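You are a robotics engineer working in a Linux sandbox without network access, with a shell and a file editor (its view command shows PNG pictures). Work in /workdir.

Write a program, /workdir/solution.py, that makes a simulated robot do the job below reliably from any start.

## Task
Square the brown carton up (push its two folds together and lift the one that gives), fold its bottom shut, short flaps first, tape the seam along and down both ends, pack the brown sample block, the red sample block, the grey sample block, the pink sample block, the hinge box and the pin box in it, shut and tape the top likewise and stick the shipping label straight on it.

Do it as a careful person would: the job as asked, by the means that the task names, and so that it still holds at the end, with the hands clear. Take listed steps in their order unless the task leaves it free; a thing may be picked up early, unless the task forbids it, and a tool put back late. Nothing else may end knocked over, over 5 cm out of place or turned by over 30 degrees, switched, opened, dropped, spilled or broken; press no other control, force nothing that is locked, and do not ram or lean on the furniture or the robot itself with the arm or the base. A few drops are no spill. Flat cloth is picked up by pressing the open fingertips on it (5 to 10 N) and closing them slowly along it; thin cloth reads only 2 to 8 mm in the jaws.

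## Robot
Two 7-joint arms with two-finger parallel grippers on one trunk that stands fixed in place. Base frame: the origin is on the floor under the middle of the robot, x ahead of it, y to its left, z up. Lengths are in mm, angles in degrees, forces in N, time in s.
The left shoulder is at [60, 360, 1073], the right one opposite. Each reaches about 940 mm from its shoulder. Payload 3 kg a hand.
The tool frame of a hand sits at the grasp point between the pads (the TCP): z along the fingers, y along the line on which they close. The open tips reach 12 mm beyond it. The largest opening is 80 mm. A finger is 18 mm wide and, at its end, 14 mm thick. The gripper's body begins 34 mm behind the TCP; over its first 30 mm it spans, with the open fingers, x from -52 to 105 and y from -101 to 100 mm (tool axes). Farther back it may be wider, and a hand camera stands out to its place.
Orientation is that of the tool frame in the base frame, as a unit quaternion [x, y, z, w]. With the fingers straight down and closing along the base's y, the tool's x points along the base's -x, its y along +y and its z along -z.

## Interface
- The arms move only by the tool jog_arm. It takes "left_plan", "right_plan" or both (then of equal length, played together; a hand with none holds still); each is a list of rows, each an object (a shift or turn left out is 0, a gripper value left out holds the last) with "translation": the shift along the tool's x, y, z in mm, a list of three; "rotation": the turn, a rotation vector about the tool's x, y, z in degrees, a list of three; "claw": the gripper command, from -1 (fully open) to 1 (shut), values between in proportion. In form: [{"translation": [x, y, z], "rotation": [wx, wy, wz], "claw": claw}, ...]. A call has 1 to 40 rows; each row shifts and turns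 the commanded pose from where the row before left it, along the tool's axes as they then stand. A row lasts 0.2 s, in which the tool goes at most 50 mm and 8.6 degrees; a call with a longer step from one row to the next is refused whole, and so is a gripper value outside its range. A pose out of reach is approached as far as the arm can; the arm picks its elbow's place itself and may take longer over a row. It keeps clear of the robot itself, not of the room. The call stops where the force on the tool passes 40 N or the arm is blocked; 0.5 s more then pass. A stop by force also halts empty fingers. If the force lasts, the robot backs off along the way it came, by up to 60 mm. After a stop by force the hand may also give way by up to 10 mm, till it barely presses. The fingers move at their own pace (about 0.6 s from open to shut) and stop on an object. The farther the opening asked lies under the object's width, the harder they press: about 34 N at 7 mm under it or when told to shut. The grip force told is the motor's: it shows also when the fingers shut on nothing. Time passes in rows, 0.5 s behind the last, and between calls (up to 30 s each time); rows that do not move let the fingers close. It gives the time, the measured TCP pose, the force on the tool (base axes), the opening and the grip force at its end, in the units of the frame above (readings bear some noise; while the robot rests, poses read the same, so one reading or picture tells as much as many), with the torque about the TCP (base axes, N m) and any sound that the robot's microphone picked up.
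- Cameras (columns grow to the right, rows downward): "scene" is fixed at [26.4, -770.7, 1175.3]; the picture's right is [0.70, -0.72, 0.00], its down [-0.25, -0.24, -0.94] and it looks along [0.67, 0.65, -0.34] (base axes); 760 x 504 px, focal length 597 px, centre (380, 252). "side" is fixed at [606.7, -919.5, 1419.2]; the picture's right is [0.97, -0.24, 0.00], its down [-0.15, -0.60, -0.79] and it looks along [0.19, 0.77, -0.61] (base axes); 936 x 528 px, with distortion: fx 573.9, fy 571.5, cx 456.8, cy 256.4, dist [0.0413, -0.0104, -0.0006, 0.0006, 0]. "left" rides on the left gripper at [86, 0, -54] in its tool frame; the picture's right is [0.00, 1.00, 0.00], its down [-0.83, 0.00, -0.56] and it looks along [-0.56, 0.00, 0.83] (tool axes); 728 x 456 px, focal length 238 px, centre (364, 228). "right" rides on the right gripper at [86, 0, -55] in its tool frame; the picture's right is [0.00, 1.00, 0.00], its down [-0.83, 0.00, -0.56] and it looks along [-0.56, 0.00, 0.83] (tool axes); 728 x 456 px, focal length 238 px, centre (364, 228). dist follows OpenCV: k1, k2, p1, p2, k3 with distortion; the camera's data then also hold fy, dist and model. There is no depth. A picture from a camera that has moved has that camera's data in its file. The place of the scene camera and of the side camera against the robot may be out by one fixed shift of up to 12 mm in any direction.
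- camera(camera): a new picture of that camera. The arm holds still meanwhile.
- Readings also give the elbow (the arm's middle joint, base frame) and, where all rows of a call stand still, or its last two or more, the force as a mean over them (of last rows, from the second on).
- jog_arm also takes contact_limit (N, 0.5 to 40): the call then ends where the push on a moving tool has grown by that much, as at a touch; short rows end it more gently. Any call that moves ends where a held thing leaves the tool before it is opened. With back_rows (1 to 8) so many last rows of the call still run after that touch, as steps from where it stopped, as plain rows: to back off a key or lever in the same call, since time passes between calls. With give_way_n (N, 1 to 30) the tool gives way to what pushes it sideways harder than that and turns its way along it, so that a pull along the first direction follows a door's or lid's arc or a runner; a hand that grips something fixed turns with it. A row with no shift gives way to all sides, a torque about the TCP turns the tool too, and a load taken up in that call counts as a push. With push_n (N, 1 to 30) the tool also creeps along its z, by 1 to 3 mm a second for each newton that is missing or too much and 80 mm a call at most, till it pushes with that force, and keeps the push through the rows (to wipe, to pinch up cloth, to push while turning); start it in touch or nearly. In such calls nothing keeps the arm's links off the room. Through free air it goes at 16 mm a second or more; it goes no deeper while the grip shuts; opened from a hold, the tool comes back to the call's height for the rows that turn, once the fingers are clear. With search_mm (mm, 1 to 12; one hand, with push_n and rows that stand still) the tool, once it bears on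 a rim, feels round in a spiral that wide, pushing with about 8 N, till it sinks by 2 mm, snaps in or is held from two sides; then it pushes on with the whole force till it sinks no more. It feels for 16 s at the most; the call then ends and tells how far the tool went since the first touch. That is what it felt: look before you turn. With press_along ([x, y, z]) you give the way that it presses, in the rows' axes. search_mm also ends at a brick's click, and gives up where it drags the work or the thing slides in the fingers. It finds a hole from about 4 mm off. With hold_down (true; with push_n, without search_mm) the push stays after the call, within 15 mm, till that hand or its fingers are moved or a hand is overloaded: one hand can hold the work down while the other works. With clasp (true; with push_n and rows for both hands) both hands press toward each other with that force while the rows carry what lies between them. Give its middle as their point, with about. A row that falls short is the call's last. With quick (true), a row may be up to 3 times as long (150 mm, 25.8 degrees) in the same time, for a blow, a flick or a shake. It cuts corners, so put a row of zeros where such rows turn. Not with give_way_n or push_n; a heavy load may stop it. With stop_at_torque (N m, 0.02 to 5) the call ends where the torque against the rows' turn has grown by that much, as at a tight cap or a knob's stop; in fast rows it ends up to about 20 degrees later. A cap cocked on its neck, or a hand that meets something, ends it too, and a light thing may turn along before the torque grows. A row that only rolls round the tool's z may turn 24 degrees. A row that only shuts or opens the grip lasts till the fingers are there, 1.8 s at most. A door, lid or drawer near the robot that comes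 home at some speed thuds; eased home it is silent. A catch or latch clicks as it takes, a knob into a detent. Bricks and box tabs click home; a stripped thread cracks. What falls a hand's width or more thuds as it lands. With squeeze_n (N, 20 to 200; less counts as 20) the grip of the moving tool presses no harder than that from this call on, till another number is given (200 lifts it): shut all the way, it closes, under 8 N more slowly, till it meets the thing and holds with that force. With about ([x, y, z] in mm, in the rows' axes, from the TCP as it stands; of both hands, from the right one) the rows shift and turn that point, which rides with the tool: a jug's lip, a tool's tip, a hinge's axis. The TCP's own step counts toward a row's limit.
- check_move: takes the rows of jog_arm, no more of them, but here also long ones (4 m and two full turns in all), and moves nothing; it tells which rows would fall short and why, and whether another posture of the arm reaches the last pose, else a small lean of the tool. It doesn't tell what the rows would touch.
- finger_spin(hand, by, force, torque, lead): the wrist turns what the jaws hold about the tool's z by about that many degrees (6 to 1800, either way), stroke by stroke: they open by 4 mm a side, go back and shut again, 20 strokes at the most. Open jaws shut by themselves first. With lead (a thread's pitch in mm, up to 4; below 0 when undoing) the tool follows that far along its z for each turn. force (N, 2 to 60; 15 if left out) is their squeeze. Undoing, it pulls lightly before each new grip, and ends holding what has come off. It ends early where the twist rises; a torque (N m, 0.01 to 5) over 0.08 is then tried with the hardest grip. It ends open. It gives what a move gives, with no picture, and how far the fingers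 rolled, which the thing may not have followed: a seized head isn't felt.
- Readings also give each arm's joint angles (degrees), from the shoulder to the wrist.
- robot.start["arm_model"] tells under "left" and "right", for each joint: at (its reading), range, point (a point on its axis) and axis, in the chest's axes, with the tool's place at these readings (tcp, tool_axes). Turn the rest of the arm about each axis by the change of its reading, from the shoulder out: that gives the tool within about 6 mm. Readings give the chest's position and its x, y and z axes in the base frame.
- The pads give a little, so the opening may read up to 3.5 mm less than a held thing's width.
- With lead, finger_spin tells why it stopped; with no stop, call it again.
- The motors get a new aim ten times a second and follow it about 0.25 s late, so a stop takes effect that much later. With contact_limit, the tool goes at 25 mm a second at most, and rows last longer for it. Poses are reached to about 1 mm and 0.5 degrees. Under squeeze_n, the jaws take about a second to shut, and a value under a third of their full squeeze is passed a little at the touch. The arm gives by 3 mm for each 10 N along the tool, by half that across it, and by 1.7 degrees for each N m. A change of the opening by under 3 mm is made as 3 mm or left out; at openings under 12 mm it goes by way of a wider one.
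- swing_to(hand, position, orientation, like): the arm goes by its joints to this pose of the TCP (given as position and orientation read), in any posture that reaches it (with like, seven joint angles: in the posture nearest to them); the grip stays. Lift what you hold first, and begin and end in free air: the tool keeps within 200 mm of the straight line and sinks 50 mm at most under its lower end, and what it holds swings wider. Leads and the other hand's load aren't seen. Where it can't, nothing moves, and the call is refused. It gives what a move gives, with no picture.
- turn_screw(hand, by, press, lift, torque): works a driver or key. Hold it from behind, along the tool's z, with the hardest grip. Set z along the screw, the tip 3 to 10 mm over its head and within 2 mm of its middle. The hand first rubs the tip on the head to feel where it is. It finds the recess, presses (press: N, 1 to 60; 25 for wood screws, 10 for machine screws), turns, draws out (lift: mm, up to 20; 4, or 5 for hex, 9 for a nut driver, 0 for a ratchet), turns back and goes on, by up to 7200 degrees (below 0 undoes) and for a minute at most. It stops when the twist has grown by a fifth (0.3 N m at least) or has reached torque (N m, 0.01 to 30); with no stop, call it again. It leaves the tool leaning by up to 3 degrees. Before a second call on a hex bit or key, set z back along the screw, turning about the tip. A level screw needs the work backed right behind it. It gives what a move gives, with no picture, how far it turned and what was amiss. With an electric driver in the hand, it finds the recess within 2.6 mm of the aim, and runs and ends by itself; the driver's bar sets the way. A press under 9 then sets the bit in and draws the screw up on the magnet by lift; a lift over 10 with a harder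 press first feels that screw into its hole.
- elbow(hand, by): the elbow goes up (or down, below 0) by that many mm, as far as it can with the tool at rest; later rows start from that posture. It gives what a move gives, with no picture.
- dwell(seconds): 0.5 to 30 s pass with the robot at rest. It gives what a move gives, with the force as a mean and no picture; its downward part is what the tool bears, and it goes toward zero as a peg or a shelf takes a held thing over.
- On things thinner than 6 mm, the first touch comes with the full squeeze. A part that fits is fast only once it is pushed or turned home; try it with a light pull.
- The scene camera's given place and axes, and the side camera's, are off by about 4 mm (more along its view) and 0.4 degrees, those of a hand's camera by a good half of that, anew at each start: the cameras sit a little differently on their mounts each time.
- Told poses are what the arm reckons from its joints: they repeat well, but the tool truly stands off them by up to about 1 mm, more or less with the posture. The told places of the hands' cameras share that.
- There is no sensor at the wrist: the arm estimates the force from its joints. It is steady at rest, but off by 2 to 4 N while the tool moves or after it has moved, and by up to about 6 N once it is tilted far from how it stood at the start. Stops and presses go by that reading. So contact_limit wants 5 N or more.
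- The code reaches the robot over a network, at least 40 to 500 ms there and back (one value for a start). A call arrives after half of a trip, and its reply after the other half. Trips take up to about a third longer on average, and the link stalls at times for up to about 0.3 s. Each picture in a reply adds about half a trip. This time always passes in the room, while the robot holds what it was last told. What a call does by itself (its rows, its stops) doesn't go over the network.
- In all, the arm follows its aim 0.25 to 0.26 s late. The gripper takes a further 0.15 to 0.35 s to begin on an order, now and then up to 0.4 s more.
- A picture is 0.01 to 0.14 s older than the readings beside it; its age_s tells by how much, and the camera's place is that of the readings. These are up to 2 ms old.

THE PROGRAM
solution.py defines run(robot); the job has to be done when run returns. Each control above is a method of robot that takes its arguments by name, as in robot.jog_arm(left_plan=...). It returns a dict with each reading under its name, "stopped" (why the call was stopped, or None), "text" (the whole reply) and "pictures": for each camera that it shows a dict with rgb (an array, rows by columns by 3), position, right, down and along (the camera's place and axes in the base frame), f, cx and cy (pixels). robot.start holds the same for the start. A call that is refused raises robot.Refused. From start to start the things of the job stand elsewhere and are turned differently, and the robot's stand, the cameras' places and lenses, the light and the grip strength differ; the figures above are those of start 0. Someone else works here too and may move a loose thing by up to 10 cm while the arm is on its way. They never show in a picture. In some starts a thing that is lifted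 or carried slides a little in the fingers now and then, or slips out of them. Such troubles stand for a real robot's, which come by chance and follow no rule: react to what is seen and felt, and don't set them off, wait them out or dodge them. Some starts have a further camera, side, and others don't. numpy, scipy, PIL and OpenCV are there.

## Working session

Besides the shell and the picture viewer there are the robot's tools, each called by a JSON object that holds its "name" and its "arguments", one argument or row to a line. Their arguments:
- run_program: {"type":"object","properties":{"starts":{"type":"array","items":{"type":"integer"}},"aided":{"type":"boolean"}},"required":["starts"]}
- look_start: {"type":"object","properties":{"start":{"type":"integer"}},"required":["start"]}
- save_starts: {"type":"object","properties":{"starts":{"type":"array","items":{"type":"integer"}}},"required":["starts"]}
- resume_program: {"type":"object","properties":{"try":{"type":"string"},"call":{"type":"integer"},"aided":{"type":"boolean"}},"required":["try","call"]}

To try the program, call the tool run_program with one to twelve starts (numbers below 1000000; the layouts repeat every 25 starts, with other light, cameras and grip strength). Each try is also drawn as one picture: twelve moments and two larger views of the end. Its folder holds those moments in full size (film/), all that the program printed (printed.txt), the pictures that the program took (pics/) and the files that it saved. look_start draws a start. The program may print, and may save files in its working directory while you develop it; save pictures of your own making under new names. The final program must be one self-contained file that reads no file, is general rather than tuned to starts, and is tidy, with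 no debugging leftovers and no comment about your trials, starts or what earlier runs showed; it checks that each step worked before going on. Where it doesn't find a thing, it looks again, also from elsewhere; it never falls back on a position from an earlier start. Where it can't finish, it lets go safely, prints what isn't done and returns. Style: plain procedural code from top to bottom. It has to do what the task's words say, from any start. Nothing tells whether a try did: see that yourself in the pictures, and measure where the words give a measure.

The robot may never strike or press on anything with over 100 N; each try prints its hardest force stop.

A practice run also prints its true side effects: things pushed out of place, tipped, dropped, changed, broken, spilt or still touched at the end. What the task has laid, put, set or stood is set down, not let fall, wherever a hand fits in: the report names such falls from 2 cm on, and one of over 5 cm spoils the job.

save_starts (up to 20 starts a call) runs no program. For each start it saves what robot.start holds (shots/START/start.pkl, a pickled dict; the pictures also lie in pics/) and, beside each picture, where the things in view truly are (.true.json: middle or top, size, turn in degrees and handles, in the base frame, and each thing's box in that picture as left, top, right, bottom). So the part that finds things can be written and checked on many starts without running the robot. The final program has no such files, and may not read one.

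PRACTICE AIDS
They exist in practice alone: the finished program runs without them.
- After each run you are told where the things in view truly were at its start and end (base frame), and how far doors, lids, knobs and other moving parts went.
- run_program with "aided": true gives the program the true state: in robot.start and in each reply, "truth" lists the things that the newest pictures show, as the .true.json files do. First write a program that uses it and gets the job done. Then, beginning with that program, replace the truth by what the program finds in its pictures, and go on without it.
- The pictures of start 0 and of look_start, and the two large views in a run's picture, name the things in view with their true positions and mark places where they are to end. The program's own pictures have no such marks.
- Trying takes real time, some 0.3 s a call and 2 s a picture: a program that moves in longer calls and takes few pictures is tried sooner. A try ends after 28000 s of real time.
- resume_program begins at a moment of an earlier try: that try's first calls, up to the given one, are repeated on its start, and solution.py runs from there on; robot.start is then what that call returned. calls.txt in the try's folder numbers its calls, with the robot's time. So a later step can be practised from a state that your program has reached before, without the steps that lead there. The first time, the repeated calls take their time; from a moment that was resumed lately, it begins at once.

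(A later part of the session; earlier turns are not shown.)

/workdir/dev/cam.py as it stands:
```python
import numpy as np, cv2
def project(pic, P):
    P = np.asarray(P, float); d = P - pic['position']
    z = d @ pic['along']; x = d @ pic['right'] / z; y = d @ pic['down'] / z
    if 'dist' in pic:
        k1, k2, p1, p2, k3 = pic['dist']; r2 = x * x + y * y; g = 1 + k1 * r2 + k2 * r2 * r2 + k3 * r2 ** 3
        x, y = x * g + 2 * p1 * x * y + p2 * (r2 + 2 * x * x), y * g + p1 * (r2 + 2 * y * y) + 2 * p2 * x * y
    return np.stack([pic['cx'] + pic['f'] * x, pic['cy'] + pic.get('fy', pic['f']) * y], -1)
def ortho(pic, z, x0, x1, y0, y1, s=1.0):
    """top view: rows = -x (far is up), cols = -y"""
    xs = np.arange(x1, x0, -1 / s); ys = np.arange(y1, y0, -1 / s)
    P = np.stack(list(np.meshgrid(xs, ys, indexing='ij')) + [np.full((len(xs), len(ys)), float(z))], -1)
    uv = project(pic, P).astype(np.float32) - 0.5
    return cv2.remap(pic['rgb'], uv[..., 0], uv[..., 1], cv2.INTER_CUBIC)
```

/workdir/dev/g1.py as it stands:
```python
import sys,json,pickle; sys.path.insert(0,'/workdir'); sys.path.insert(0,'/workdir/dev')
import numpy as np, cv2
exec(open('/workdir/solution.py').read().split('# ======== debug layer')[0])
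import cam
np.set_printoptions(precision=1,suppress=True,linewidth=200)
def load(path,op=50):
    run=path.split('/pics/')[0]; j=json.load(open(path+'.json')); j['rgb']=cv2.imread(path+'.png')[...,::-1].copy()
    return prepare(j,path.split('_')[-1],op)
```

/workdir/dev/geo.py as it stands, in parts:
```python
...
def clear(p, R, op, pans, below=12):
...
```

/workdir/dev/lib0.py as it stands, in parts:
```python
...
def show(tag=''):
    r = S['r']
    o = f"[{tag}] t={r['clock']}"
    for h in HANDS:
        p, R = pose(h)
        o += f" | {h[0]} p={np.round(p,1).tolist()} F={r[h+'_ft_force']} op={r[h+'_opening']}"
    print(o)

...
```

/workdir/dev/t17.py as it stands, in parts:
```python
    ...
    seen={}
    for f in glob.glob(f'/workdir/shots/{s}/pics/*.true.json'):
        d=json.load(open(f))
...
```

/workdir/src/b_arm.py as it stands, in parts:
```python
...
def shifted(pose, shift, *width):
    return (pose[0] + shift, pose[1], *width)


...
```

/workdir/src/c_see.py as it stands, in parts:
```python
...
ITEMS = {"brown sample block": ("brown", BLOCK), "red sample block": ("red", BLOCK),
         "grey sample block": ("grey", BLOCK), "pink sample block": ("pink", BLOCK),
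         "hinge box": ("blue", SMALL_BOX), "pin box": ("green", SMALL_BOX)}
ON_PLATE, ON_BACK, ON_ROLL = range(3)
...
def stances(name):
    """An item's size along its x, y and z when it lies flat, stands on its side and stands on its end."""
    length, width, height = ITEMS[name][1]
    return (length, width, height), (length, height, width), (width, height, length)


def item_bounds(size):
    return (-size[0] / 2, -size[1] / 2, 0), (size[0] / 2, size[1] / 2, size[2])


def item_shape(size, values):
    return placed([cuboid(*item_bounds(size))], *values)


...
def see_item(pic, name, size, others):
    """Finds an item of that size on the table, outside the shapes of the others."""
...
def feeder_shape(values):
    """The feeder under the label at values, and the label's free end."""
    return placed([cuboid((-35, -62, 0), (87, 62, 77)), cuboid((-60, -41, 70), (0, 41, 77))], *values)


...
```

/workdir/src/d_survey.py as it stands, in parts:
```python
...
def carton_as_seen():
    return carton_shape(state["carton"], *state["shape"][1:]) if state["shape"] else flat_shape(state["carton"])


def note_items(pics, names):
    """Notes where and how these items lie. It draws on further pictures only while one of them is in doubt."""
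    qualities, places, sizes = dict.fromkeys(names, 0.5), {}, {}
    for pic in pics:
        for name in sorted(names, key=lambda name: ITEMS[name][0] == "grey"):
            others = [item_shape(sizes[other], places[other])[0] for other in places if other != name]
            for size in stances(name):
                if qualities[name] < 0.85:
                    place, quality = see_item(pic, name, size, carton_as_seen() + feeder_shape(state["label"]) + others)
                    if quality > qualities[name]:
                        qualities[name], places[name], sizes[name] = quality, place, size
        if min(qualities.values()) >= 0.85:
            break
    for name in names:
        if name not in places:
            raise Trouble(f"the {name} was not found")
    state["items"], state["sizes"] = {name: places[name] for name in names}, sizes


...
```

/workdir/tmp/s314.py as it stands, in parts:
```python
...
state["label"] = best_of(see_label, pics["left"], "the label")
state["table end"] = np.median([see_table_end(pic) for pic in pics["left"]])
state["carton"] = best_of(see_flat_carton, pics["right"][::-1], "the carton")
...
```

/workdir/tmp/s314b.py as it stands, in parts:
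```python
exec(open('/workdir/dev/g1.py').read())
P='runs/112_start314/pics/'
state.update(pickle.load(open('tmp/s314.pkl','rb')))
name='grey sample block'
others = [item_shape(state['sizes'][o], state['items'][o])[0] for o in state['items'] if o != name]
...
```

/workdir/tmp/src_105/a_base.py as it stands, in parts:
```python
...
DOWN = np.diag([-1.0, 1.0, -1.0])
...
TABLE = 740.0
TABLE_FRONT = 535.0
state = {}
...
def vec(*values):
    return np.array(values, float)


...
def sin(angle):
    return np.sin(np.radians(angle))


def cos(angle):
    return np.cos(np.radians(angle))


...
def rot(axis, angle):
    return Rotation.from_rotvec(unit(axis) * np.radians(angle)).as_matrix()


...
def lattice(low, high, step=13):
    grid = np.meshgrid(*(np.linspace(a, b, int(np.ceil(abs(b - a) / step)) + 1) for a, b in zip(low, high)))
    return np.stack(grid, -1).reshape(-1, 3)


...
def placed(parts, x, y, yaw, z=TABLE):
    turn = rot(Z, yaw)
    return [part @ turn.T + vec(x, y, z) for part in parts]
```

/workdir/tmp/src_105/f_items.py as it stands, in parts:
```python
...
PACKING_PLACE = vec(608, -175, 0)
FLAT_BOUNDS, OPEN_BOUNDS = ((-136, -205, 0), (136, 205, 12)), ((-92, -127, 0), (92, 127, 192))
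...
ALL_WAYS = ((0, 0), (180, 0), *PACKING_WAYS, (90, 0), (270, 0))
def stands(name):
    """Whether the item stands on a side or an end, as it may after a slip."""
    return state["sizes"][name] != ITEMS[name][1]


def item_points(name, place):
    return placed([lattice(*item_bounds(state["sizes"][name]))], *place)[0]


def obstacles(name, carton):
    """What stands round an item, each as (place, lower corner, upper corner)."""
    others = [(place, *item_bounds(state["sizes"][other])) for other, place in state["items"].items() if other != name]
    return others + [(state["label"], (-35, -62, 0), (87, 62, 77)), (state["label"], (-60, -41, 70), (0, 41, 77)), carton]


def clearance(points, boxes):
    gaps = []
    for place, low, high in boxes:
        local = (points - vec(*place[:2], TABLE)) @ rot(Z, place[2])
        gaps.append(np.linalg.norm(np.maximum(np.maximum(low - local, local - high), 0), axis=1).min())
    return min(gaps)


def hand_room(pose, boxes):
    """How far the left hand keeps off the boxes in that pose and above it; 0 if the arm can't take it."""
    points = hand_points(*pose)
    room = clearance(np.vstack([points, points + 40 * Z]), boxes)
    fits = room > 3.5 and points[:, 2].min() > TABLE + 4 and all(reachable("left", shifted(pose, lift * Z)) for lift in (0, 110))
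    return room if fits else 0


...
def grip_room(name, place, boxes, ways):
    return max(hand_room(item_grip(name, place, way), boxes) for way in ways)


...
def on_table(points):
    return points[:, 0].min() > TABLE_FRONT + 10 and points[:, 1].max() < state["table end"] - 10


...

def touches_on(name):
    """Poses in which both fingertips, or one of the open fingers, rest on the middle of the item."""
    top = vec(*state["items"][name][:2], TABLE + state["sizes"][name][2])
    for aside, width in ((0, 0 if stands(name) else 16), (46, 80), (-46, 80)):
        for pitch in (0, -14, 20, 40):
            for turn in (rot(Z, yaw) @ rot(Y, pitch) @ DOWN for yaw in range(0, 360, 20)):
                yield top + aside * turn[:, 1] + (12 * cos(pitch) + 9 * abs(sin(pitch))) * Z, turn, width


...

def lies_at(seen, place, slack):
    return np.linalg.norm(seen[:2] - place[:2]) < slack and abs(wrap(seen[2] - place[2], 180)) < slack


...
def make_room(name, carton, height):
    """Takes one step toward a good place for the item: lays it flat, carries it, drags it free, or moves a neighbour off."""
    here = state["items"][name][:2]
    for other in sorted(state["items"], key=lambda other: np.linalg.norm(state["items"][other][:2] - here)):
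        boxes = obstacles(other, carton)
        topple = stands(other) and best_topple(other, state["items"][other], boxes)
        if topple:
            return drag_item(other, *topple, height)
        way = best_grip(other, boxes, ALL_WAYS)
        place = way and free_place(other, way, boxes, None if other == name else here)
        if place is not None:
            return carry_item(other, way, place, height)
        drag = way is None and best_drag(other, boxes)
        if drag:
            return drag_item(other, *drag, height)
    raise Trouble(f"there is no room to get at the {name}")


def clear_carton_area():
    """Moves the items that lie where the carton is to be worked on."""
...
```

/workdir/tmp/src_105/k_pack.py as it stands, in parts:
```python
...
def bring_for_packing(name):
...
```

View /workdir/tmp/a.png

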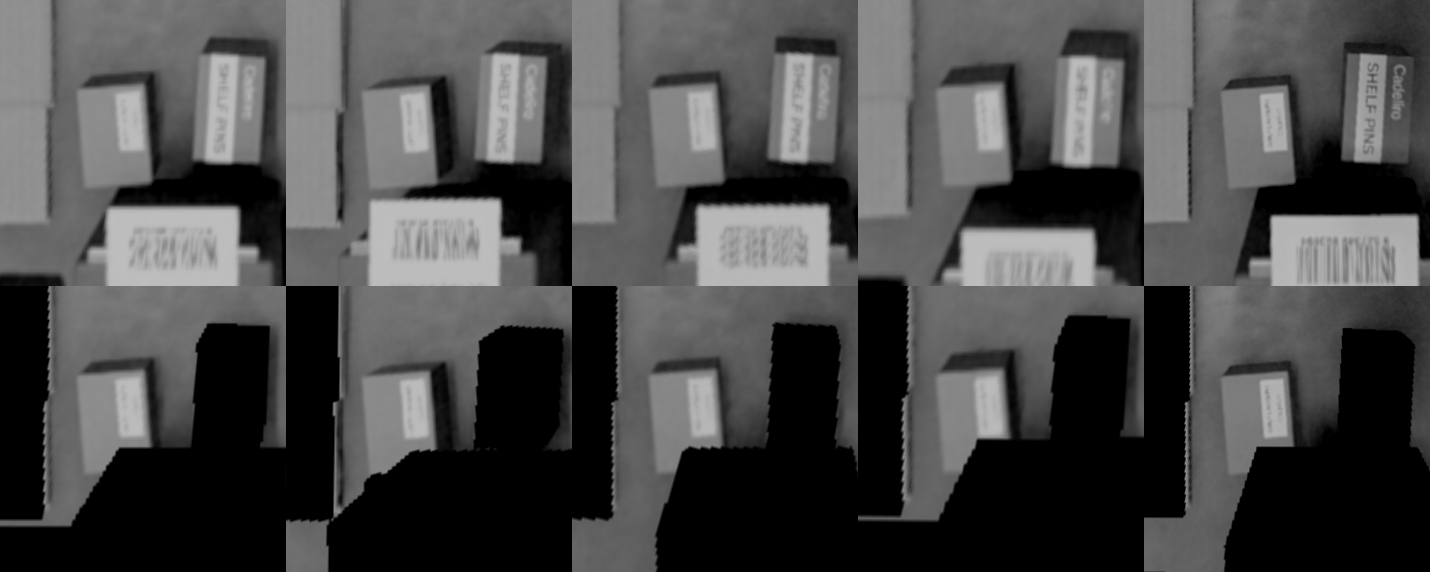

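```bash
cd /workdir
grep -l "slipped in the fingers" runs/*/printed.txt | tr '\n' ' '; echo; for r in runs/0[89]* runs/10[2-9]* runs/11*; do if [ -f $r/trace.txt ]; then n=$(grep -c "held thing left" $r/trace.txt); [ $n -gt 0 ] && echo -n "$r:$n "; fi; done; echo; cat dev/dbg.py; cat dev/r2.py; cat dev/x4.py; cat dev/t.sh
```

```text
runs/112_start309/printed.txt 
runs/080_start10:1 runs/081_start16:1 runs/081_start18:1 runs/081_start19:1 runs/081_start22:1 runs/081_start3:2 runs/081_start5:1 runs/082_start0:3 runs/082_start1:1 runs/082_start19:1 runs/082_start2:2 runs/082_start3:1 runs/082_start5:3 runs/084_start5:1 runs/085_start16:1 runs/085_start5:2 runs/086_start101:1 runs/086_start113:1 runs/086_start120:1 runs/086_start121:1 runs/086_start123:2 runs/086_start3:1 runs/089_start212:3 runs/089_start215:2 runs/089_start216:3 runs/098_start201:1 runs/098_start212:2 runs/098_start217:1 runs/098_start219:2 runs/098_start223:1 runs/102_start223:2 runs/103_start223:1 runs/104_start223:1 runs/105_start201:1 runs/105_start206:4 runs/105_start219:4 runs/109_start10:1 runs/109_start16:2 

# ======== debug layer
import pickle, time, traceback
np.set_printoptions(precision=1, suppress=True, linewidth=200)
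D = {'calls': 0, 'truth': {}, 'fit': 0}
class Proxy:
    def __init__(s, r): s.r = r; s.start = r.start; s.Refused = r.Refused
    def __getattr__(s, n):
        def f(**kw):
            r = getattr(s.r, n)(**kw); D['calls'] += 1
            if r.get('truth'):
                for t in r['truth']: D['truth'][t['name']] = dict(t, at=r.get('clock', state['now']['clock']))
            if 'left_position' in r:
                ex = [l for l in r['text'].split('\n') if l.strip() and not l.startswith(('clock', 'left_', 'right_', 'chest', 'stopped', 'truth', 'taken', 'left joints', 'right joints', 'stops so far'))]
                who = [fr.name for fr in traceback.extract_stack() if fr.name not in ('move', 'move_both', 'f', 'travel', 'grip', 'look', 'rise', '<listcomp>', 'w')][-1]
                with open('trace.txt', 'a') as fo:
                    fo.write(f"{D['calls']} {r['clock']} {who} " + ' | '.join(f"{[round(a) for a in r[h + '_position']]} F{r[h + '_ft_force']} T{r[h + '_ft_torque']} o{r[h + '_opening']} q{[round(a) for a in r[h + '_joint angles']]}" for h in HANDS if n == 'jog_arm' and h + '_plan' in kw or n != 'jog_arm' and h in kw.values()) + f" {(r.get('stopped') or '')[:90]} {' / '.join(ex)[:150] if n != 'camera' else 'CAM'}\n")
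                if any('leant' in l for l in ex): print('  !', who, [l for l in ex if 'leant' in l])
            return r
        return f
def tr(name): return D['truth'].get(name, {})
def flaps():
    return ' '.join(f"{''.join(w[0] for w in n.split()[2:])}{t['now']:.0f}" for n, t in sorted(D['truth'].items()) if 'now' in t and t['at'] > state['now']['clock'] - 4)
def say(*a): print(f"[{D['calls']} {state['now']['clock']:.0f}s]", *a)
def dump(name, obj):
    D['fit'] += 1; pickle.dump(obj, open(f"{name}{D['calls']:03d}.pkl", 'wb'))
def slim(p): return {k: v for k, v in p.items() if k not in ('red', 'blue', 'light')}
def keep(): return {k: v for k, v in state.items() if k not in ('robot', 'now', 'views')}
_see_carton = see_carton
def see_carton(pics, guess, upper, lower, lying=False):
    v, q = _see_carton(pics, guess, upper, lower, lying)
    dump('carton', dict(pics=[slim(p) for p in pics], guess=guess, upper=upper, lower=lower, lying=lying, v=v, q=q, truth=dict(D['truth']), state=keep()))
    c = tr('brown carton'); e = ''
    if c and c['at'] > state['now']['clock'] - 4:
        m, R = carton_pose(v, lying, lower); sd = R @ vec(85 * sin(v[3]) + 1.75, -85 * cos(v[3]), 0)
        e = f"err{min((m + k * sd - c['centre'] for k in (1, -1)), key=np.linalg.norm)} yaw{c['yaw']}"
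    if not D.get('quiet'): say('carton', v, f'q{q:.2f}', e, flaps())
    return v, q
def checkpoint(name):
    say('==', name); pickle.dump(keep(), open(f'state_{name}.pkl', 'wb'))
def begin(robot, saved=None):
    state.clear(); state.update(pickle.load(open(saved, 'rb')) if saved else {})
    state.update(robot=Proxy(robot), now=dict(robot.start), heard='')
    if not saved: state.update({(h, 'aim'): measured(h) for h in HANDS})
def probe(tag):
    pic = look('right'); dump('gun_' + tag, dict(pic=slim(pic), pose=measured('right'), aim=aim('right'), truth=tr('red tape gun'), state=keep()))
    g = tr('red tape gun'); p, R = measured('right'); n = state['now']
    say(tag, 'gun', R.T @ (np.array(g['centre']) - p) if g and g['at'] > n['clock'] - 1 else None, 'off', p - aim('right')[0], 'F', n['right_ft_force'], n['left_ft_force'], 'o', n['right_opening'], 'heard', state['heard'].split()); state['heard'] = ''
def guarded(robot, steps, saved=None):
    begin(robot, saved)
    try: steps()
    except Trouble as t: say('TROUBLE', str(t)[:150], [(f.name, f.lineno) for f in traceback.extract_tb(t.__traceback__)][2:-1])
def peek(tag, cam='scene'):
    state['robot'].camera(camera=cam); n = state['now']; c = tr('brown carton'); g = tr('red tape gun'); p, R = measured('right')
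    say(tag, 'box', box_in_rim(), flaps(), 'gun', R.T @ (np.array(g['centre']) - p) if g and g['at'] > n['clock'] - 1 else None, 'offR', p - aim('right')[0], 'FR', n['right_ft_force'], 'FL', n['left_ft_force'], 'o', n['right_opening'], state['heard'].split()); state['heard'] = ''
def resumed(robot, steps, path):
    d = pickle.load(open('/workdir/runs/' + path, 'rb')); d = d.get('state', d)
    state.clear(); state.update(d); state.update(robot=Proxy(robot), now=dict(robot.start), heard='')
    if 'clock' not in state['now']: note(state['robot'].dwell(seconds=0.5))
    state.update({(h, 'aim'): measured(h) for h in HANDS})
    try: steps()
    except Trouble as t: say('TROUBLE', str(t)[:150], [(f.name, f.lineno) for f in traceback.extract_tb(t.__traceback__)][2:-1])
def true_box():
    c = tr('brown carton'); R = rot(Z, c['yaw'] + 90); m = np.array(c['centre'])
    return min((m + k * 86.75 * R[:, 0] for k in (1, -1)), key=lambda q: np.linalg.norm((q - state['rim'][0])[:2])), wrap(c['yaw'] + 90, 180)
def box_in_rim():
    m, yaw = true_box(); o, R = state['rim']
    return vec(*(R.T @ (m - o))[:2], wrap(yaw - np.degrees(np.arctan2(R[1, 0], R[0, 0])), 180))

_run, _persist, _handle, _press_on, _gaps = run, persist, handle_width, press_on, tape_is_whole
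def persist(step, *args):
    _persist(step, *args); name = step.__name__ + ('2' if args and args[-1] == SHUT else '')
    pickle.dump(keep(), open(f'state_{name}.pkl', 'wb')); D.setdefault('done', []).append(f"{name}@{D['calls']}")
def handle_width():
    v = _handle(); D.setdefault('handle', []).append(v); return v
def press_on(*a, **k):
    d = _press_on(*a, **k); D.setdefault('depth', []).append(d); return d
def tape_is_whole(*a):
    g = _gaps(*a); say('whole', g, D.pop('depth', ''), round(state['gun length'], 1)); return g
_draw_back = draw_back
def draw_back():
    _draw_back()
_floc = find_label_on_carton
def find_label_on_carton():
    r = _floc(); t = tr('shipping label'); D['label'] = vec(*r); return r
def run(robot):
    D['quiet'] = True
    try: _run(Proxy(robot))
    finally: say(' '.join(D.get('done', [])[-2:]), 'label', D.get('label'), 'thuds', [l.split()[0] + l.split()[2] for l in open('trace.txt') if 'thud' in l])

LOG = []
def logged(name):
    f = globals()[name]
    def w(*a, **k):
        g = tr('red tape gun')
        LOG.append(name[:6] + (str([round(x) for x in g['handles'][0]] + [round(g['yaw'])]).replace(' ', '') if name in ('drag_gun', 'close_on_gun') and g else '')); return f(*a, **k)
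    globals()[name] = w
for n in ('search_gun', 'drag_gun', 'draw_gun_near', 'turn_gun_over', 'tip_gun_over', 'see_roll', 'close_on_gun'): logged(n)
TILTS = [70, 50, 60, 80, 40]
_carry = carry_gun
def carry_gun(*way):
    if len(way) == 9 and TILTS and way[0][0][2] < way[-1][0][2] - 100:
        say(' '.join(LOG)); LOG.clear()
        t = TILTS.pop(0); _carry(*way[:t // 10]); say('release', t)
        grip('right', 27); state['robot'].dwell(seconds=1.5); grip('right', 0)
    else: _carry(*way)
_gaps = tape_is_whole
def tape_is_whole(*a):
    g = _gaps(*a); say('whole', g, round(state['gun length'], 1)); return g
def run(robot):
    def steps():
        D['quiet'] = True
        try: persist(tape_seam, LOWER)
        finally: say(' '.join(LOG))
    resumed(robot, steps, SAVED)
LOWER, SAVED = OPEN, '105_start201/state_fold_long_flaps.pkl'
#!/bin/bash
# t.sh run from to
awk -v a=$2 -v b=$3 '$1>=a && $1<=b' /workdir/runs/$1/trace.txt | grep -v " settle " | sed -e 's/ T\[[^]]*\]//g; s/ q\[[^]]*\]//g; s/; the commanded pose is now.*heard/ heard/; s/; the commanded pose is now.*//; s/stopped in row//; s/the force on the tool changed by as much as was asked/TOUCH/; s/the held thing left the tool/LEFT/' | cut -c1-${4:-150}
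```

```bash
cd /workdir && cat src/k_pack.py src/j_turn.py src/h_flaps.py; cat dev/dry.sh; sed -n 1,200p dev/mock.py | cut -c1-220 | head -90
```

```text
# ---------------------------------------------------------------- packing

WRIST_OVER_FLAPS = 777


def packing_grip(name):
    """The grip on the item where it belongs: in two piles in the carton's middle, which leaves the short flaps room to swing down."""
    names, values = list(ITEMS), state["carton"]
    k = names.index(name)
    yaw = values[2] + 180 * (k % 2)
    hold = item_grip(name, (*values[:2] + 42 * vec(cos(yaw), sin(yaw)), yaw), PACKING_WAYS[0])
    return shifted(hold, (4 + sum(ITEMS[under][1][2] for under in names[k % 2:k:2])) * Z, hold[2])


def bring_for_packing(name):
    carton = (state["carton"], *OPEN_BOUNDS)
    for _ in range(12):
        way = None if stands(name) else best_grip(name, obstacles(name, carton), PACKING_WAYS)
        if way is None:
            make_room(name, carton, OVER_FLAPS)
        elif bring_item(name, way, packing_grip(name), OVER_FLAPS):
            return
    raise Trouble(f"the {name} could not be picked up")


def watch_carton():
    """Where the right hand's camera sees the open carton."""
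    pic, values = look("right"), state["carton"]
    return fit(lambda place: carton_shape([*place, *values[2:]], SHUT), values[:2], (20, 20), [(pic, colour_mask(pic, "brown"))], (16, 8, 4))[0]


def pack_items():
    """The left hand packs, while the right hand's camera watches that the carton stays where it is."""
    if not carton_is_at(PACKING_PLACE, 7):
        carry_by_flaps(PACKING_PLACE, SHUT)
    values = state["carton"]
    travel(right=facing("right", vec(600, values[1] - 420, 1120), vec(*values[:2], 850)))
    find_items()
    before = watch_carton()
    for name in list(state["items"]):
        bring_for_packing(name)
        if np.linalg.norm(watch_carton() - before) > 6:
            raise Trouble("the carton has been moved")
        set_item_down(packing_grip(name), OVER_FLAPS, WRIST_OVER_FLAPS)
        del state["items"][name]
    find_carton(values, OPEN, SHUT)


# ---------------------------------------------------------------- turning the carton over

TURNING_PLACE = vec(640, -240, 0)
LEVEL_POSTURES = ((-10, 45, -20, -100, -115, 125, 25), (-28, 40, 8, -110, 76, 92, -16))


def upright_clasp(place, shear, z, gap):
    """Both hands from above, the sides of their fingers gap mm off the end walls of the carton at place."""
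    middle, turn = vec(*place[:2], z), rot(Z, place[2] + shear - 90)
    return {hand: (middle + rot(Z, place[2]) @ (SIDE[hand] * (132.5 + gap) * Y), turn @ tool(-Z, SIDE[hand] * Y), 60) for hand in HANDS}


def carry_between_hands(goal, lower):
    """Takes the shut carton between both hands and sets it down at goal."""
    values = state["carton"]
    start, shear = values[:3], values[3]
    z = carton_pose(values, False, lower)[0][2] + 35
    travel(*upright_clasp(start, shear, z + 70, 12).values())
    move_both([upright_clasp(start, shear, z, 12)], speed=80)
    settle(*HANDS)
    move_both([upright_clasp(start, shear, z, -2.5), upright_clasp(start, shear, z + 6, -2.5)], speed=25)
    move_both([upright_clasp(place, shear, z + 6, -2.5) for place in np.linspace(start, goal, 8)[1:]], speed=100, turn=25)
    move_both([upright_clasp(goal, shear, z, -2.5), upright_clasp(goal, shear, z, 20)], speed=30)
    move_both([upright_clasp(goal, shear, z + 70, 40)])
    state["carton"] = vec(*goal, *values[3:])


def level_clasp(middle, roll, gap):
    """Both hands nearly level, their fingertips gap mm off the end walls, rolled toward the robot."""
    return {hand: (middle + SIDE[hand] * (137.4 + gap) * Y, rot(Y, -roll) @ tool(vec(0, -SIDE[hand] * sin(75), -cos(75)), Z), 44)
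            for hand in HANDS}


def tumble(point, angle, start, goal):
    """Gives the carton, tipped by angle so far, a quarter turn between the hands, which hold it at its point.

    Its middle goes from start to goal, and its lowest edge stays close to the table.
    """
    corners = np.vstack(carton_parts(90, SHUT, OPEN)) - point

    def held(turned, lift, gap):
        turn = rot(Y, angle + turned)
        middle = start + (goal - start) * np.clip(turned / 30 - 2, 0, 1) + turn @ point
        return level_clasp(vec(*middle[:2], TABLE + lift - (corners @ turn.T)[:, 2].min()), 90 - turned, gap)

    travel(*held(0, 60 if angle else 130, 30 if angle else 70).values(), like=LEVEL_POSTURES)
    move_both([held(0, 0, 12)], speed=80)
    settle(*HANDS)
    move_both([held(0, 0, -3.5), held(0, 8, -3.5)], speed=25)
    move_both([held(turned, 8, -3.5) for turned in range(10, 91, 10)], speed=100, turn=25)
    move_both([held(90, 0, -3.5), held(90, 0, 10)], speed=25)
    move_both([held(90, 60, 30)])


def turn_carton_over():
    carry_between_hands(TURNING_PLACE, OPEN)
    tumble(vec(0, 0, 0), 0, TURNING_PLACE, TURNING_PLACE)
    tumble(vec(-33, 0, -27.5), 90, TURNING_PLACE, PACKING_PLACE)
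    move(*(shifted(aim(hand), vec(0, 40 * SIDE[hand], 160)) for hand in HANDS))
    values = find_carton((*PACKING_PLACE, 90), OPEN, SHUT)
    set_rim(values, OPEN)
    if sum(shows_tape(pic, y, 0) for pic in state["views"] for y in range(-90, 91, 30)) > 10:
        state["shape"] = (SHUT, OPEN, False)
        raise Trouble("the carton is still bottom up")


# ---------------------------------------------------------------- folding the flaps

def set_rim(values, lower):
    """Notes the frame of the rim that is being worked on: origin in its middle, y along the seam, z up."""
    middle, turn = carton_pose(values, False, lower)
    state["rim"] = middle + 52 * Z, turn


def at_rim(position, turn, *width):
    origin, axes = state["rim"]
    return (origin + axes @ position, axes @ turn, *width)


def short_flap_poses(y, z, lean):
    return {hand: at_rim(vec(-33, SIDE[hand] * y, z), rot(X, -SIDE[hand] * lean) @ DOWN, 80) for hand in HANDS}


def fold_short_flaps(lower):
    """Each hand's inner finger bends a short flap down against the wall, so that it springs back to level."""
    set_rim(state["carton"], lower)
    travel(*short_flap_poses(190, 125, 0).values())
    move_both([short_flap_poses(190, 75, 0)], speed=100)
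    move_both([short_flap_poses(*step) for step in ((135, 72, 0), (128, 50, 6), (128, 18, 12), (128, -5, 12), (131, -24, 5),
                                                    (145, -24, 0), (159, -24, 0), (159, -24, 0))], speed=40)
    move_both([short_flap_poses(*step) for step in ((135, -24, 3), (128, -5, 10), (128, 30, 10), (135, 110, 0))], speed=80)
    if min(find_carton(state["carton"], (0, 0, 90, 90), lower)[6:]) < 60:
        raise Trouble("a short flap stands up again")


def long_flap_poses(far, near, gap=0, y=60):
    """The shut fingertips gap mm off the outsides of the long flaps, when these are folded by the angles far and near."""
    poses = {}
    for hand, angle, turn in (("left", far, rot(X, -30) @ rot(Y, 30) @ rot(Z, 180) @ DOWN), ("right", near, rot(Y, -28) @ DOWN)):
        s = SIDE[hand]
        along, normal = vec(-s * sin(angle), 0, cos(angle)), vec(s * cos(angle), 0, sin(angle))
        nearest = (cuboid((-9, -14, 12), (9, 14, 12)) @ turn.T @ normal).min()
        poses[hand] = at_rim(vec(85 * s, y, 0) + 62 * along + (2 + gap - nearest) * normal, turn, 0)
    return poses


def fold_long_flaps(lower):
    """Creases the long flaps one after the other, so that one hand can press them shut."""
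    set_rim(state["carton"], lower)
    start = long_flap_poses(0, 0, 25)
    travel(*(shifted(start[hand], 90 * Z, 0) for hand in HANDS))
    move_both([start, long_flap_poses(0, 0, 6)], speed=100)
    move_both([long_flap_poses(*angles) for angles in ((0, 0), (10, 10), (20, 20), (35, 35), (50, 50), (65, 45), (78, 40), (88, 35),
                                                       (70, 45), (50, 55), (45, 70), (42, 80), (42, 88))], speed=45)
    end = long_flap_poses(35, 35, 30)
    move_both([long_flap_poses(42, 65), long_flap_poses(42, 42), end, {hand: shifted(end[hand], 60 * Z) for hand in HANDS}], speed=80)
    if min(find_carton(state["carton"], (42, 42, 90, 90), lower)[4:6]) < 25:
        raise Trouble("a long flap stands up again")


def hold_pose(angle, gap=0):
    """The left hand, near the seam's far end, with a fingertip gap mm off the far flap; once that is shut, the other is on the near flap."""
    along, normal = vec(-sin(angle), 0, cos(angle)), vec(cos(angle), 0, sin(angle))
    return at_rim(vec(67, 95, 15) + 67 * along + (2 + gap) * normal, rot(X, -30) @ rot(Z, -90) @ DOWN, 36)


def pin_pose(angle, gap=0):
    return long_flap_poses(0, angle, gap, -70)["right"]


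def hold_flaps_shut(lower):
    """Presses both long flaps shut with the left hand, which stays there.

    The right hand shuts the near flap first and pins the carton with it, or the light carton would slide away.
    """
    set_rim(state["carton"], lower)
    far, near = np.minimum(state["carton"][4:6], 90)
    travel(shifted(hold_pose(far, 15), 60 * Z, 36), shifted(pin_pose(near, 15), 60 * Z, 0))
    settle(*HANDS)
    move([hold_pose(far, 15), hold_pose(far, 2)], [pin_pose(near, 15), pin_pose(near, 2)], speed=60)
    move(right=[pin_pose(angle) for angle in np.linspace(near, 90, 6)] + [pin_pose(90, -9)], speed=40)
    move(left=[hold_pose(angle) for angle in np.linspace(far, 90, 6)] + [hold_pose(90, -13)], speed=40)
    move(right=[pin_pose(90, 30), shifted(pin_pose(90, 100), state["rim"][1] @ (-40 * Y))], speed=80)
    if measured("left")[0][2] - state["rim"][0][2] > 17:
        raise Trouble("the long flaps would not shut")
    travel(right=facing("right", at_rim(vec(-190, -190, 230), DOWN)[0], state["rim"][0]))
    values, quality = see_carton([look(hand) for hand in HANDS], state["carton"], SHUT, lower)
    if quality < 0.3 or np.linalg.norm(values[:2] - state["carton"][:2]) > 30:
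        raise Trouble("the shut carton was not found")
    state["carton"] = values
    set_rim(values, lower)
#!/bin/bash
cd /workdir; python3 dev/mock.py ${1:-13} 2>&1 | grep -v "open_carton\|'roll'\|'tape_seam'\|put_gun\|tumble\|find_carton\|fold_short_flaps'" | cut -c1-220 | tail -${2:-12}
"""dry run: python3 dev/mock.py [start]  - kinematic mock, perception stubs return their guess"""
import sys, os, pickle, numpy as np, importlib.util
from scipy.spatial.transform import Rotation
os.chdir('/workdir/tmp')
spec = importlib.util.spec_from_file_location('sol', '/workdir/solution.py'); S = importlib.util.module_from_spec(spec); spec.loader.exec_module(S)
N = int(sys.argv[1]) if len(sys.argv) > 1 else 5
start = pickle.load(open(f'/workdir/shots/{N}/start.pkl', 'rb'))
sv = {k: pickle.load(open(f'/workdir/runs/037_start{N}/{k}.pkl', 'rb')) for k in 'abcdef'}
import traceback
class Mock:
    class Refused(Exception): pass
    def __init__(s):
        s.start = start; s.t = 0; s.pose = {h: (np.array(start[h + '_position'], float), Rotation.from_quat(start[h + '_orientation']).as_matrix()) for h in S.HANDS}
        s.q = {h: S.link_angles(h, start[h + '_joint angles']) for h in S.HANDS}; s.o = {h: 80 for h in S.HANDS}; s.n = {h: 0 for h in S.HANDS}; s.warned = set()
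    def reply(s, stopped=None):
        r = dict(clock=round(s.t, 1), stopped=stopped, text='heard: rip snap', pictures={})
        for h in S.HANDS:
            k = -S.SIDE[h]
            r.update({h + '_position': s.pose[h][0].tolist(), h + '_orientation': Rotation.from_matrix(s.pose[h][1]).as_quat().tolist(), h + '_ft_force': [0, 0, 0], h + '_ft_torque': [0, 0, 0], h + '_opening': s.o[h], h 
                      h + '_joint angles': ((s.q[h] - S.vec(0, 0, 0, 0, 0, 180, 45 * k)) * S.vec(k, 1, k, -1, k, -1, k)).tolist()})
        return r
    def warn(s, what):
        who = [(f.name, f.lineno) for f in traceback.extract_stack() if f.filename.endswith('solution.py') and f.name not in ('move', 'move_both', 'f', 'travel', 'grip', 'look', 'rise')][-1]
        if (who, what[:12]) not in s.warned: s.warned.add((who, what[:12])); print('   WARN', who, what)
    def jog_arm(s, left_plan=None, right_plan=None, **o):
        assert not (left_plan and right_plan) or len(left_plan) == len(right_plan)
        for h, plan in (('left', left_plan), ('right', right_plan)):
            for row in plan or []:
                t, w = np.array(row['translation']), np.array(row['rotation'])
                assert np.linalg.norm(t) <= 50 and np.linalg.norm(w) <= 8.6, (t, w)
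                p, R = s.pose[h]; s.pose[h] = (p + R @ t, R @ Rotation.from_rotvec(np.radians(w)).as_matrix())
                if 'claw' in row: s.o[h] = max(40 * (1 - row['claw']), getattr(S, 'MOCK_WIDTH', lambda h, p: 0)(h, s.pose[h][0]))
                f = S.postures(h, s.pose[h])
                if not len(f): s.warn(f'{h} unreachable {s.pose[h][0].round()}'); continue
                d = ((f - s.q[h]) ** 2).sum(1) + 0.3 * (np.maximum(0, 15 - S.joint_room(f)) ** 2).sum(1); q = f[d.argmin()]
                if (np.abs(q - s.q[h]).max() if abs(q[1]) > 12 else max(abs((q - s.q[h])[[0, 2]].sum()), np.abs(q - s.q[h])[3:].max())) > 28: s.warn(f'{h} jump {s.q[h].round()} -> {q.round()} at {s.pose[h][0].round()}')
                elif S.joint_room(q).min() < 3: s.warn(f'{h} limit {q.round()} at {s.pose[h][0].round()}')
                s.q[h] = q
        s.t += 0.2 * len(left_plan or right_plan) + 0.7
        if o.get('contact_limit') and any(f.name == 'feel_gun_length' for f in traceback.extract_stack()):
            for h, plan in (('left', left_plan), ('right', right_plan)):
                if plan: d = np.array(plan[-1]['translation']); s.pose[h] = (s.pose[h][0] - 12 * s.pose[h][1] @ d / max(np.linalg.norm(d), 1e-6), s.pose[h][1])
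            return s.reply('as much as was asked')
        return s.reply()
    def dwell(s, seconds): s.t += seconds; return s.reply()
    def camera(s, camera):
        if camera not in S.HANDS: return dict(stopped=None, text='', pictures={})
        k = {'left': 'ace', 'right': 'bdf'}[camera][min(s.n[camera], 2)]; s.n[camera] += 1
        d = sv[k]; return dict(stopped=None, text='', pictures={camera: d['pictures'][camera] if 'pictures' in d else d['pic'] if 'pic' in d else d}, truth=[])
exec(open('/workdir/dev/stubs.py').read())
S.run(Mock())
```

```bash
cd /workdir && cat > dev/mc.py <<'E'
"""planner monte carlo: python dev/mc.py first last trials  - ideal execution, one item displaced (<=100 mm, stops at obstacles)"""
import sys,glob,time
exec(open('/workdir/dev/g1.py').read())
A,B,N=map(int,sys.argv[1:4])
def layout(s):
    j=json.load(open(glob.glob(f'/workdir/shots/{s}/pics/*scene.true.json')[0]))['things']
    for f in glob.glob(f'/workdir/shots/{s}/pics/*.true.json'):
        for t in json.load(open(f))['things']:
            if not any(t['name']==u['name'] and t.get('centre')==u.get('centre') for u in j): j.append(t)
    blocks=[t for t in j if t['name']=='sample block']; g=lambda n:[t for t in j if t['name']==n][0]
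    ts=blocks+[g('hinge box'),g('pin box')]; assert len(ts)==6,s
    state.clear(); state['shape']=None
    state['items']={n:vec(*t['centre'][:2],t['yaw']) for n,t in zip(ITEMS,ts)}; state['sizes']={n:ITEMS[n][1] for n in ITEMS}
    l=g('shipping label'); state['label']=vec(l['centre'][0]-2,l['centre'][1],l['yaw']+90)
    c=g('brown carton'); yaw=c['yaw']+90
    state['carton']=vec(*(vec(*c['centre'])+rot(Z,yaw)@vec(0,-84.5,0))[:2],yaw)
    state['table end']=ENDS.get(s,400)
ENDS={}
LOG=[]
def carry_item(name,way,place,height): LOG.append('c'+name[:2]); state['items'][name]=place
def drag_item(name,touch,shift,height): LOG.append('d'+name[:2]); state['items'][name]=state['items'][name]+vec(*shift[:2],0)
def bring_item(name,way,goal,height): return True
def packing_grip(name): return None
def displace(name,rng):
    boxes=obstacles(name,(state['carton'],*FLAT_BOUNDS)); p=state['items'][name]
    for _ in range(50):
        a=rng.uniform(0,360); q=p+vec(*(rng.uniform(40,100)*vec(cos(a),sin(a))),rng.uniform(-15,15))
        pts=placed([lattice(*item_bounds(np.subtract(state['sizes'][name],(4,4,0))),6)],*q)[0]
        if clearance(pts,boxes)>0 and pts[:,0].min()>TABLE_FRONT and pts[:,1].max()<state['table end']: state['items'][name]=q; return
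bad=0; tot=0
for s in range(A,B):
    for k in range(N):
        rng=np.random.default_rng(1000*s+k); layout(s); LOG.clear(); name=list(ITEMS)[k%6]; displace(name,rng); q=state['items'][name].copy(); t=time.time(); tot+=1
        try:
            clear_carton_area(); state['carton']=vec(*PACKING_PLACE,90); LOG.append('|')
            for n in list(state['items']): bring_for_packing(n); del state['items'][n]
        except Trouble as e:
            bad+=1; print(s,k,name,q,'label',state['label'],'FAIL',e,{n[:4]:v for n,v in state['items'].items() if n in str(e)},' '.join(LOG),flush=True)
print('bad',bad,'of',tot)
E
(timeout 560 python dev/mc.py 0 13 6 > tmp/mc1.txt 2>&1 &  timeout 560 python dev/mc.py 13 25 6 > tmp/mc2.txt 2>&1; wait); cat tmp/mc1.txt tmp/mc2.txt | cut -c1-260
```

```text
6 2 grey sample block [ 728.4   44.3 -101.2] label [867.  68.  -9.] FAIL there is no room to get at the grey sample block {'grey': array([ 728.4,   44.3, -101.2])} | cbr cpi cpi cpi cpi cpi cpi cpi cpi cpi
9 2 grey sample block [793.  -21.3 124.3] label [877.  -8. -17.] FAIL there is no room to get at the grey sample block {'grey': array([793. , -21.3, 124.3])} cbr chi cre cpi cpi
bad 2 of 78
17 5 pin box [833.3 155.1 -81.7] label [896. 123.   7.] FAIL there is no room to get at the pin box {'pin ': array([833.3, 155.1, -81.7])} | cgr
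21 4 hinge box [780.5   1.5 -84.9] label [863.  75.   0.] FAIL there is no room to get at the hinge box {'hing': array([780.5,   1.5, -84.9])} cgr dbr cgr cbr cgr cpi dpi cpi cpi cbr cre
21 5 pin box [939.6 184.7  17.2] label [863.  75.   0.] FAIL there is no room to get at the pin box {'pin ': array([939.6, 184.7,  17.2])} | dbr cbr dgr cgr dhi chi
bad 3 of 72
```

```bash
cd /workdir && python - <<'E'
import re
p='src/f_items.py'; s=open(p).read()
old=s[s.index('def touches_on(name):'):s.index('def lies_at(')]
new='''def touches_on(name, along):
    """Poses in which both fingertips, or one of the open fingers, rest on the item, that far along it from its middle."""
    place = state["items"][name]
    top = vec(*place[:2], TABLE + state["sizes"][name][2]) + rot(Z, place[2]) @ (along * X)
    for aside, width in ((0, 0 if stands(name) else 16), (46, 80), (-46, 80)):
        for pitch in (0, -14, 20, 40):
            for turn in (rot(Z, yaw) @ rot(Y, pitch) @ DOWN for yaw in range(0, 360, 20)):
                yield top + aside * turn[:, 1] + (12 * cos(pitch) + 9 * abs(sin(pitch))) * Z, turn, width


def best_drag(name, boxes, along=0):
    """A pose of the fingertips on the item and a shift that brings it where it can be gripped, or None."""
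    place = state["items"][name]
    points = item_points(name, place)
    rooms = [(hand_room(touch, boxes), touch) for touch in touches_on(name, along)]
    touches = [touch for room, touch in sorted(rooms, key=lambda pair: -min(pair[0], 10)) if room][:24]
    least = np.clip(clearance(points, boxes) - 1, 0, 5)
    for length in range(20, 215, 15) if touches else ():
        for shift in (length * vec(cos(heading), sin(heading), 0) for heading in range(0, 360, 15)):
            steps = np.linspace(shift, 0 * shift, length // 15 + 1, endpoint=False)
            if not on_table(points + shift) or clearance(np.vstack([points + step for step in steps]), boxes) <= least:
                continue
            if grip_room(name, place + shift, boxes, ALL_WAYS) > 8:
                for touch in touches:
                    if all(hand_room(shifted(touch, step, touch[2]), boxes) for step in steps):
                        return touch, shift
    return None


'''
s=s.replace(old,new)
s=s.replace("drag = way is None and best_drag(other, boxes)\n","drag = way is None and (best_drag(other, boxes) or best_drag(other, boxes, 20) or best_drag(other, boxes, -20))\n")
open(p,'w').write(s)
p='src/d_survey.py'; s=open(p).read()
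old=s[s.index('def note_items(pics, names):'):s.index('        if min(qualities.values()) >= 0.85:')]
new='''def note_items(pics, names):
    """Notes where and how these items lie. While one is in doubt it draws on further pictures, and trusts what several of them show."""
    qualities, places, sizes, sightings = dict.fromkeys(names, 0.5), {}, {}, {}
    for pic in pics:
        for name in sorted(names, key=lambda name: ITEMS[name][0] == "grey"):
            others = [item_shape(sizes[other], places[other])[0] for other in places if other != name]
            for size in stances(name):
                if qualities[name] < 0.85:
                    place, quality = see_item(pic, name, size, carton_as_seen() + feeder_shape(state["label"]) + others)
                    if quality > 0.5:
                        sightings.setdefault((name, size), []).append(place)
                        quality += 0.15 * sum(lies_at(earlier, place, 4) for earlier in sightings[name, size][:-1])
                    if quality > qualities[name]:
                        qualities[name], places[name], sizes[name] = quality, place, size
'''
s=s.replace(old,new)
open(p,'w').write(s)
E
bash dev/mk.sh; python tmp/s314.py 2>&1 | head -12 | cut -c1-330
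cat > tmp/mc5.py <<'E'
import sys; sys.argv=['x','0','0','0']
exec(open('/workdir/dev/mc.py').read())
for s,k in ((6,2),(9,2),(17,5),(21,4),(21,5)):
    rng=np.random.default_rng(1000*s+k); layout(s); LOG.clear(); name=list(ITEMS)[k%6]; displace(name,rng); t=time.time()
    try:
        clear_carton_area(); state['carton']=vec(*PACKING_PLACE,90); LOG.append('|')
        for n in list(state['items']): bring_for_packing(n); del state['items'][n]
        print(s,k,'ok',' '.join(LOG),round(time.time()-t))
    except Trouble as e: print(s,k,'FAIL',e,state['items'],state['label'],' '.join(LOG))
E
python tmp/mc5.py
```

```text
built 1921
[862.6  26.5   0.2] [ 734.9 -288.9   -0.1]
{'brown sample block': array([608.8,  29.1,  89.2]), 'red sample block': array([739. , 197.5,  79. ]), 'grey sample block': array([794. , -31. ,   4.5]), 'pink sample block': array([626.9, 195.4,  15.8]), 'hinge box': array([888.1, 128.3,  15.8]), 'pin box': array([772.4,  51.4,  -2.9])} {'brown sample block': (70, 48, 22), 'red
brown sample block grip (0, 0) drag None
red sample block grip (0, 0) drag None
grey sample block grip None drag ((array([794., -77., 777.]), array([[ 0.8, -0. ,  0.6],
       [-0. , -1. , -0. ],
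       [ 0.6,  0. , -0.8]]), 80), array([-62.8,  16.8,   0. ]))
pink sample block grip (0, 0) drag None
hinge box grip None drag ((array([888.1, 128.3, 787. ]), array([[ 0.4, -0.9,  0.3],
       [-0.7, -0.5, -0.6],
       [ 0.6,  0. , -0.8]]), 16), array([-56.3,  32.5,   0. ]))
pin box grip None drag ((array([772.4,  51.4, 785.8]), array([[-1. ,  0. ,  0.2],
bad 0 of 0
6 2 ok | cbr dgr cgr dhi chi 1
9 2 ok cbr dgr cgr | 1
17 5 ok | cgr dpi 1
21 4 ok cgr dhi | dbr cbr cgr dhi chi dpi cpi 5
21 5 FAIL there is no room to get at the pin box {'pin box': array([939.6, 184.7,  17.2])} [863.  75.   0.] | dbr cbr dgr cgr dhi chi
```

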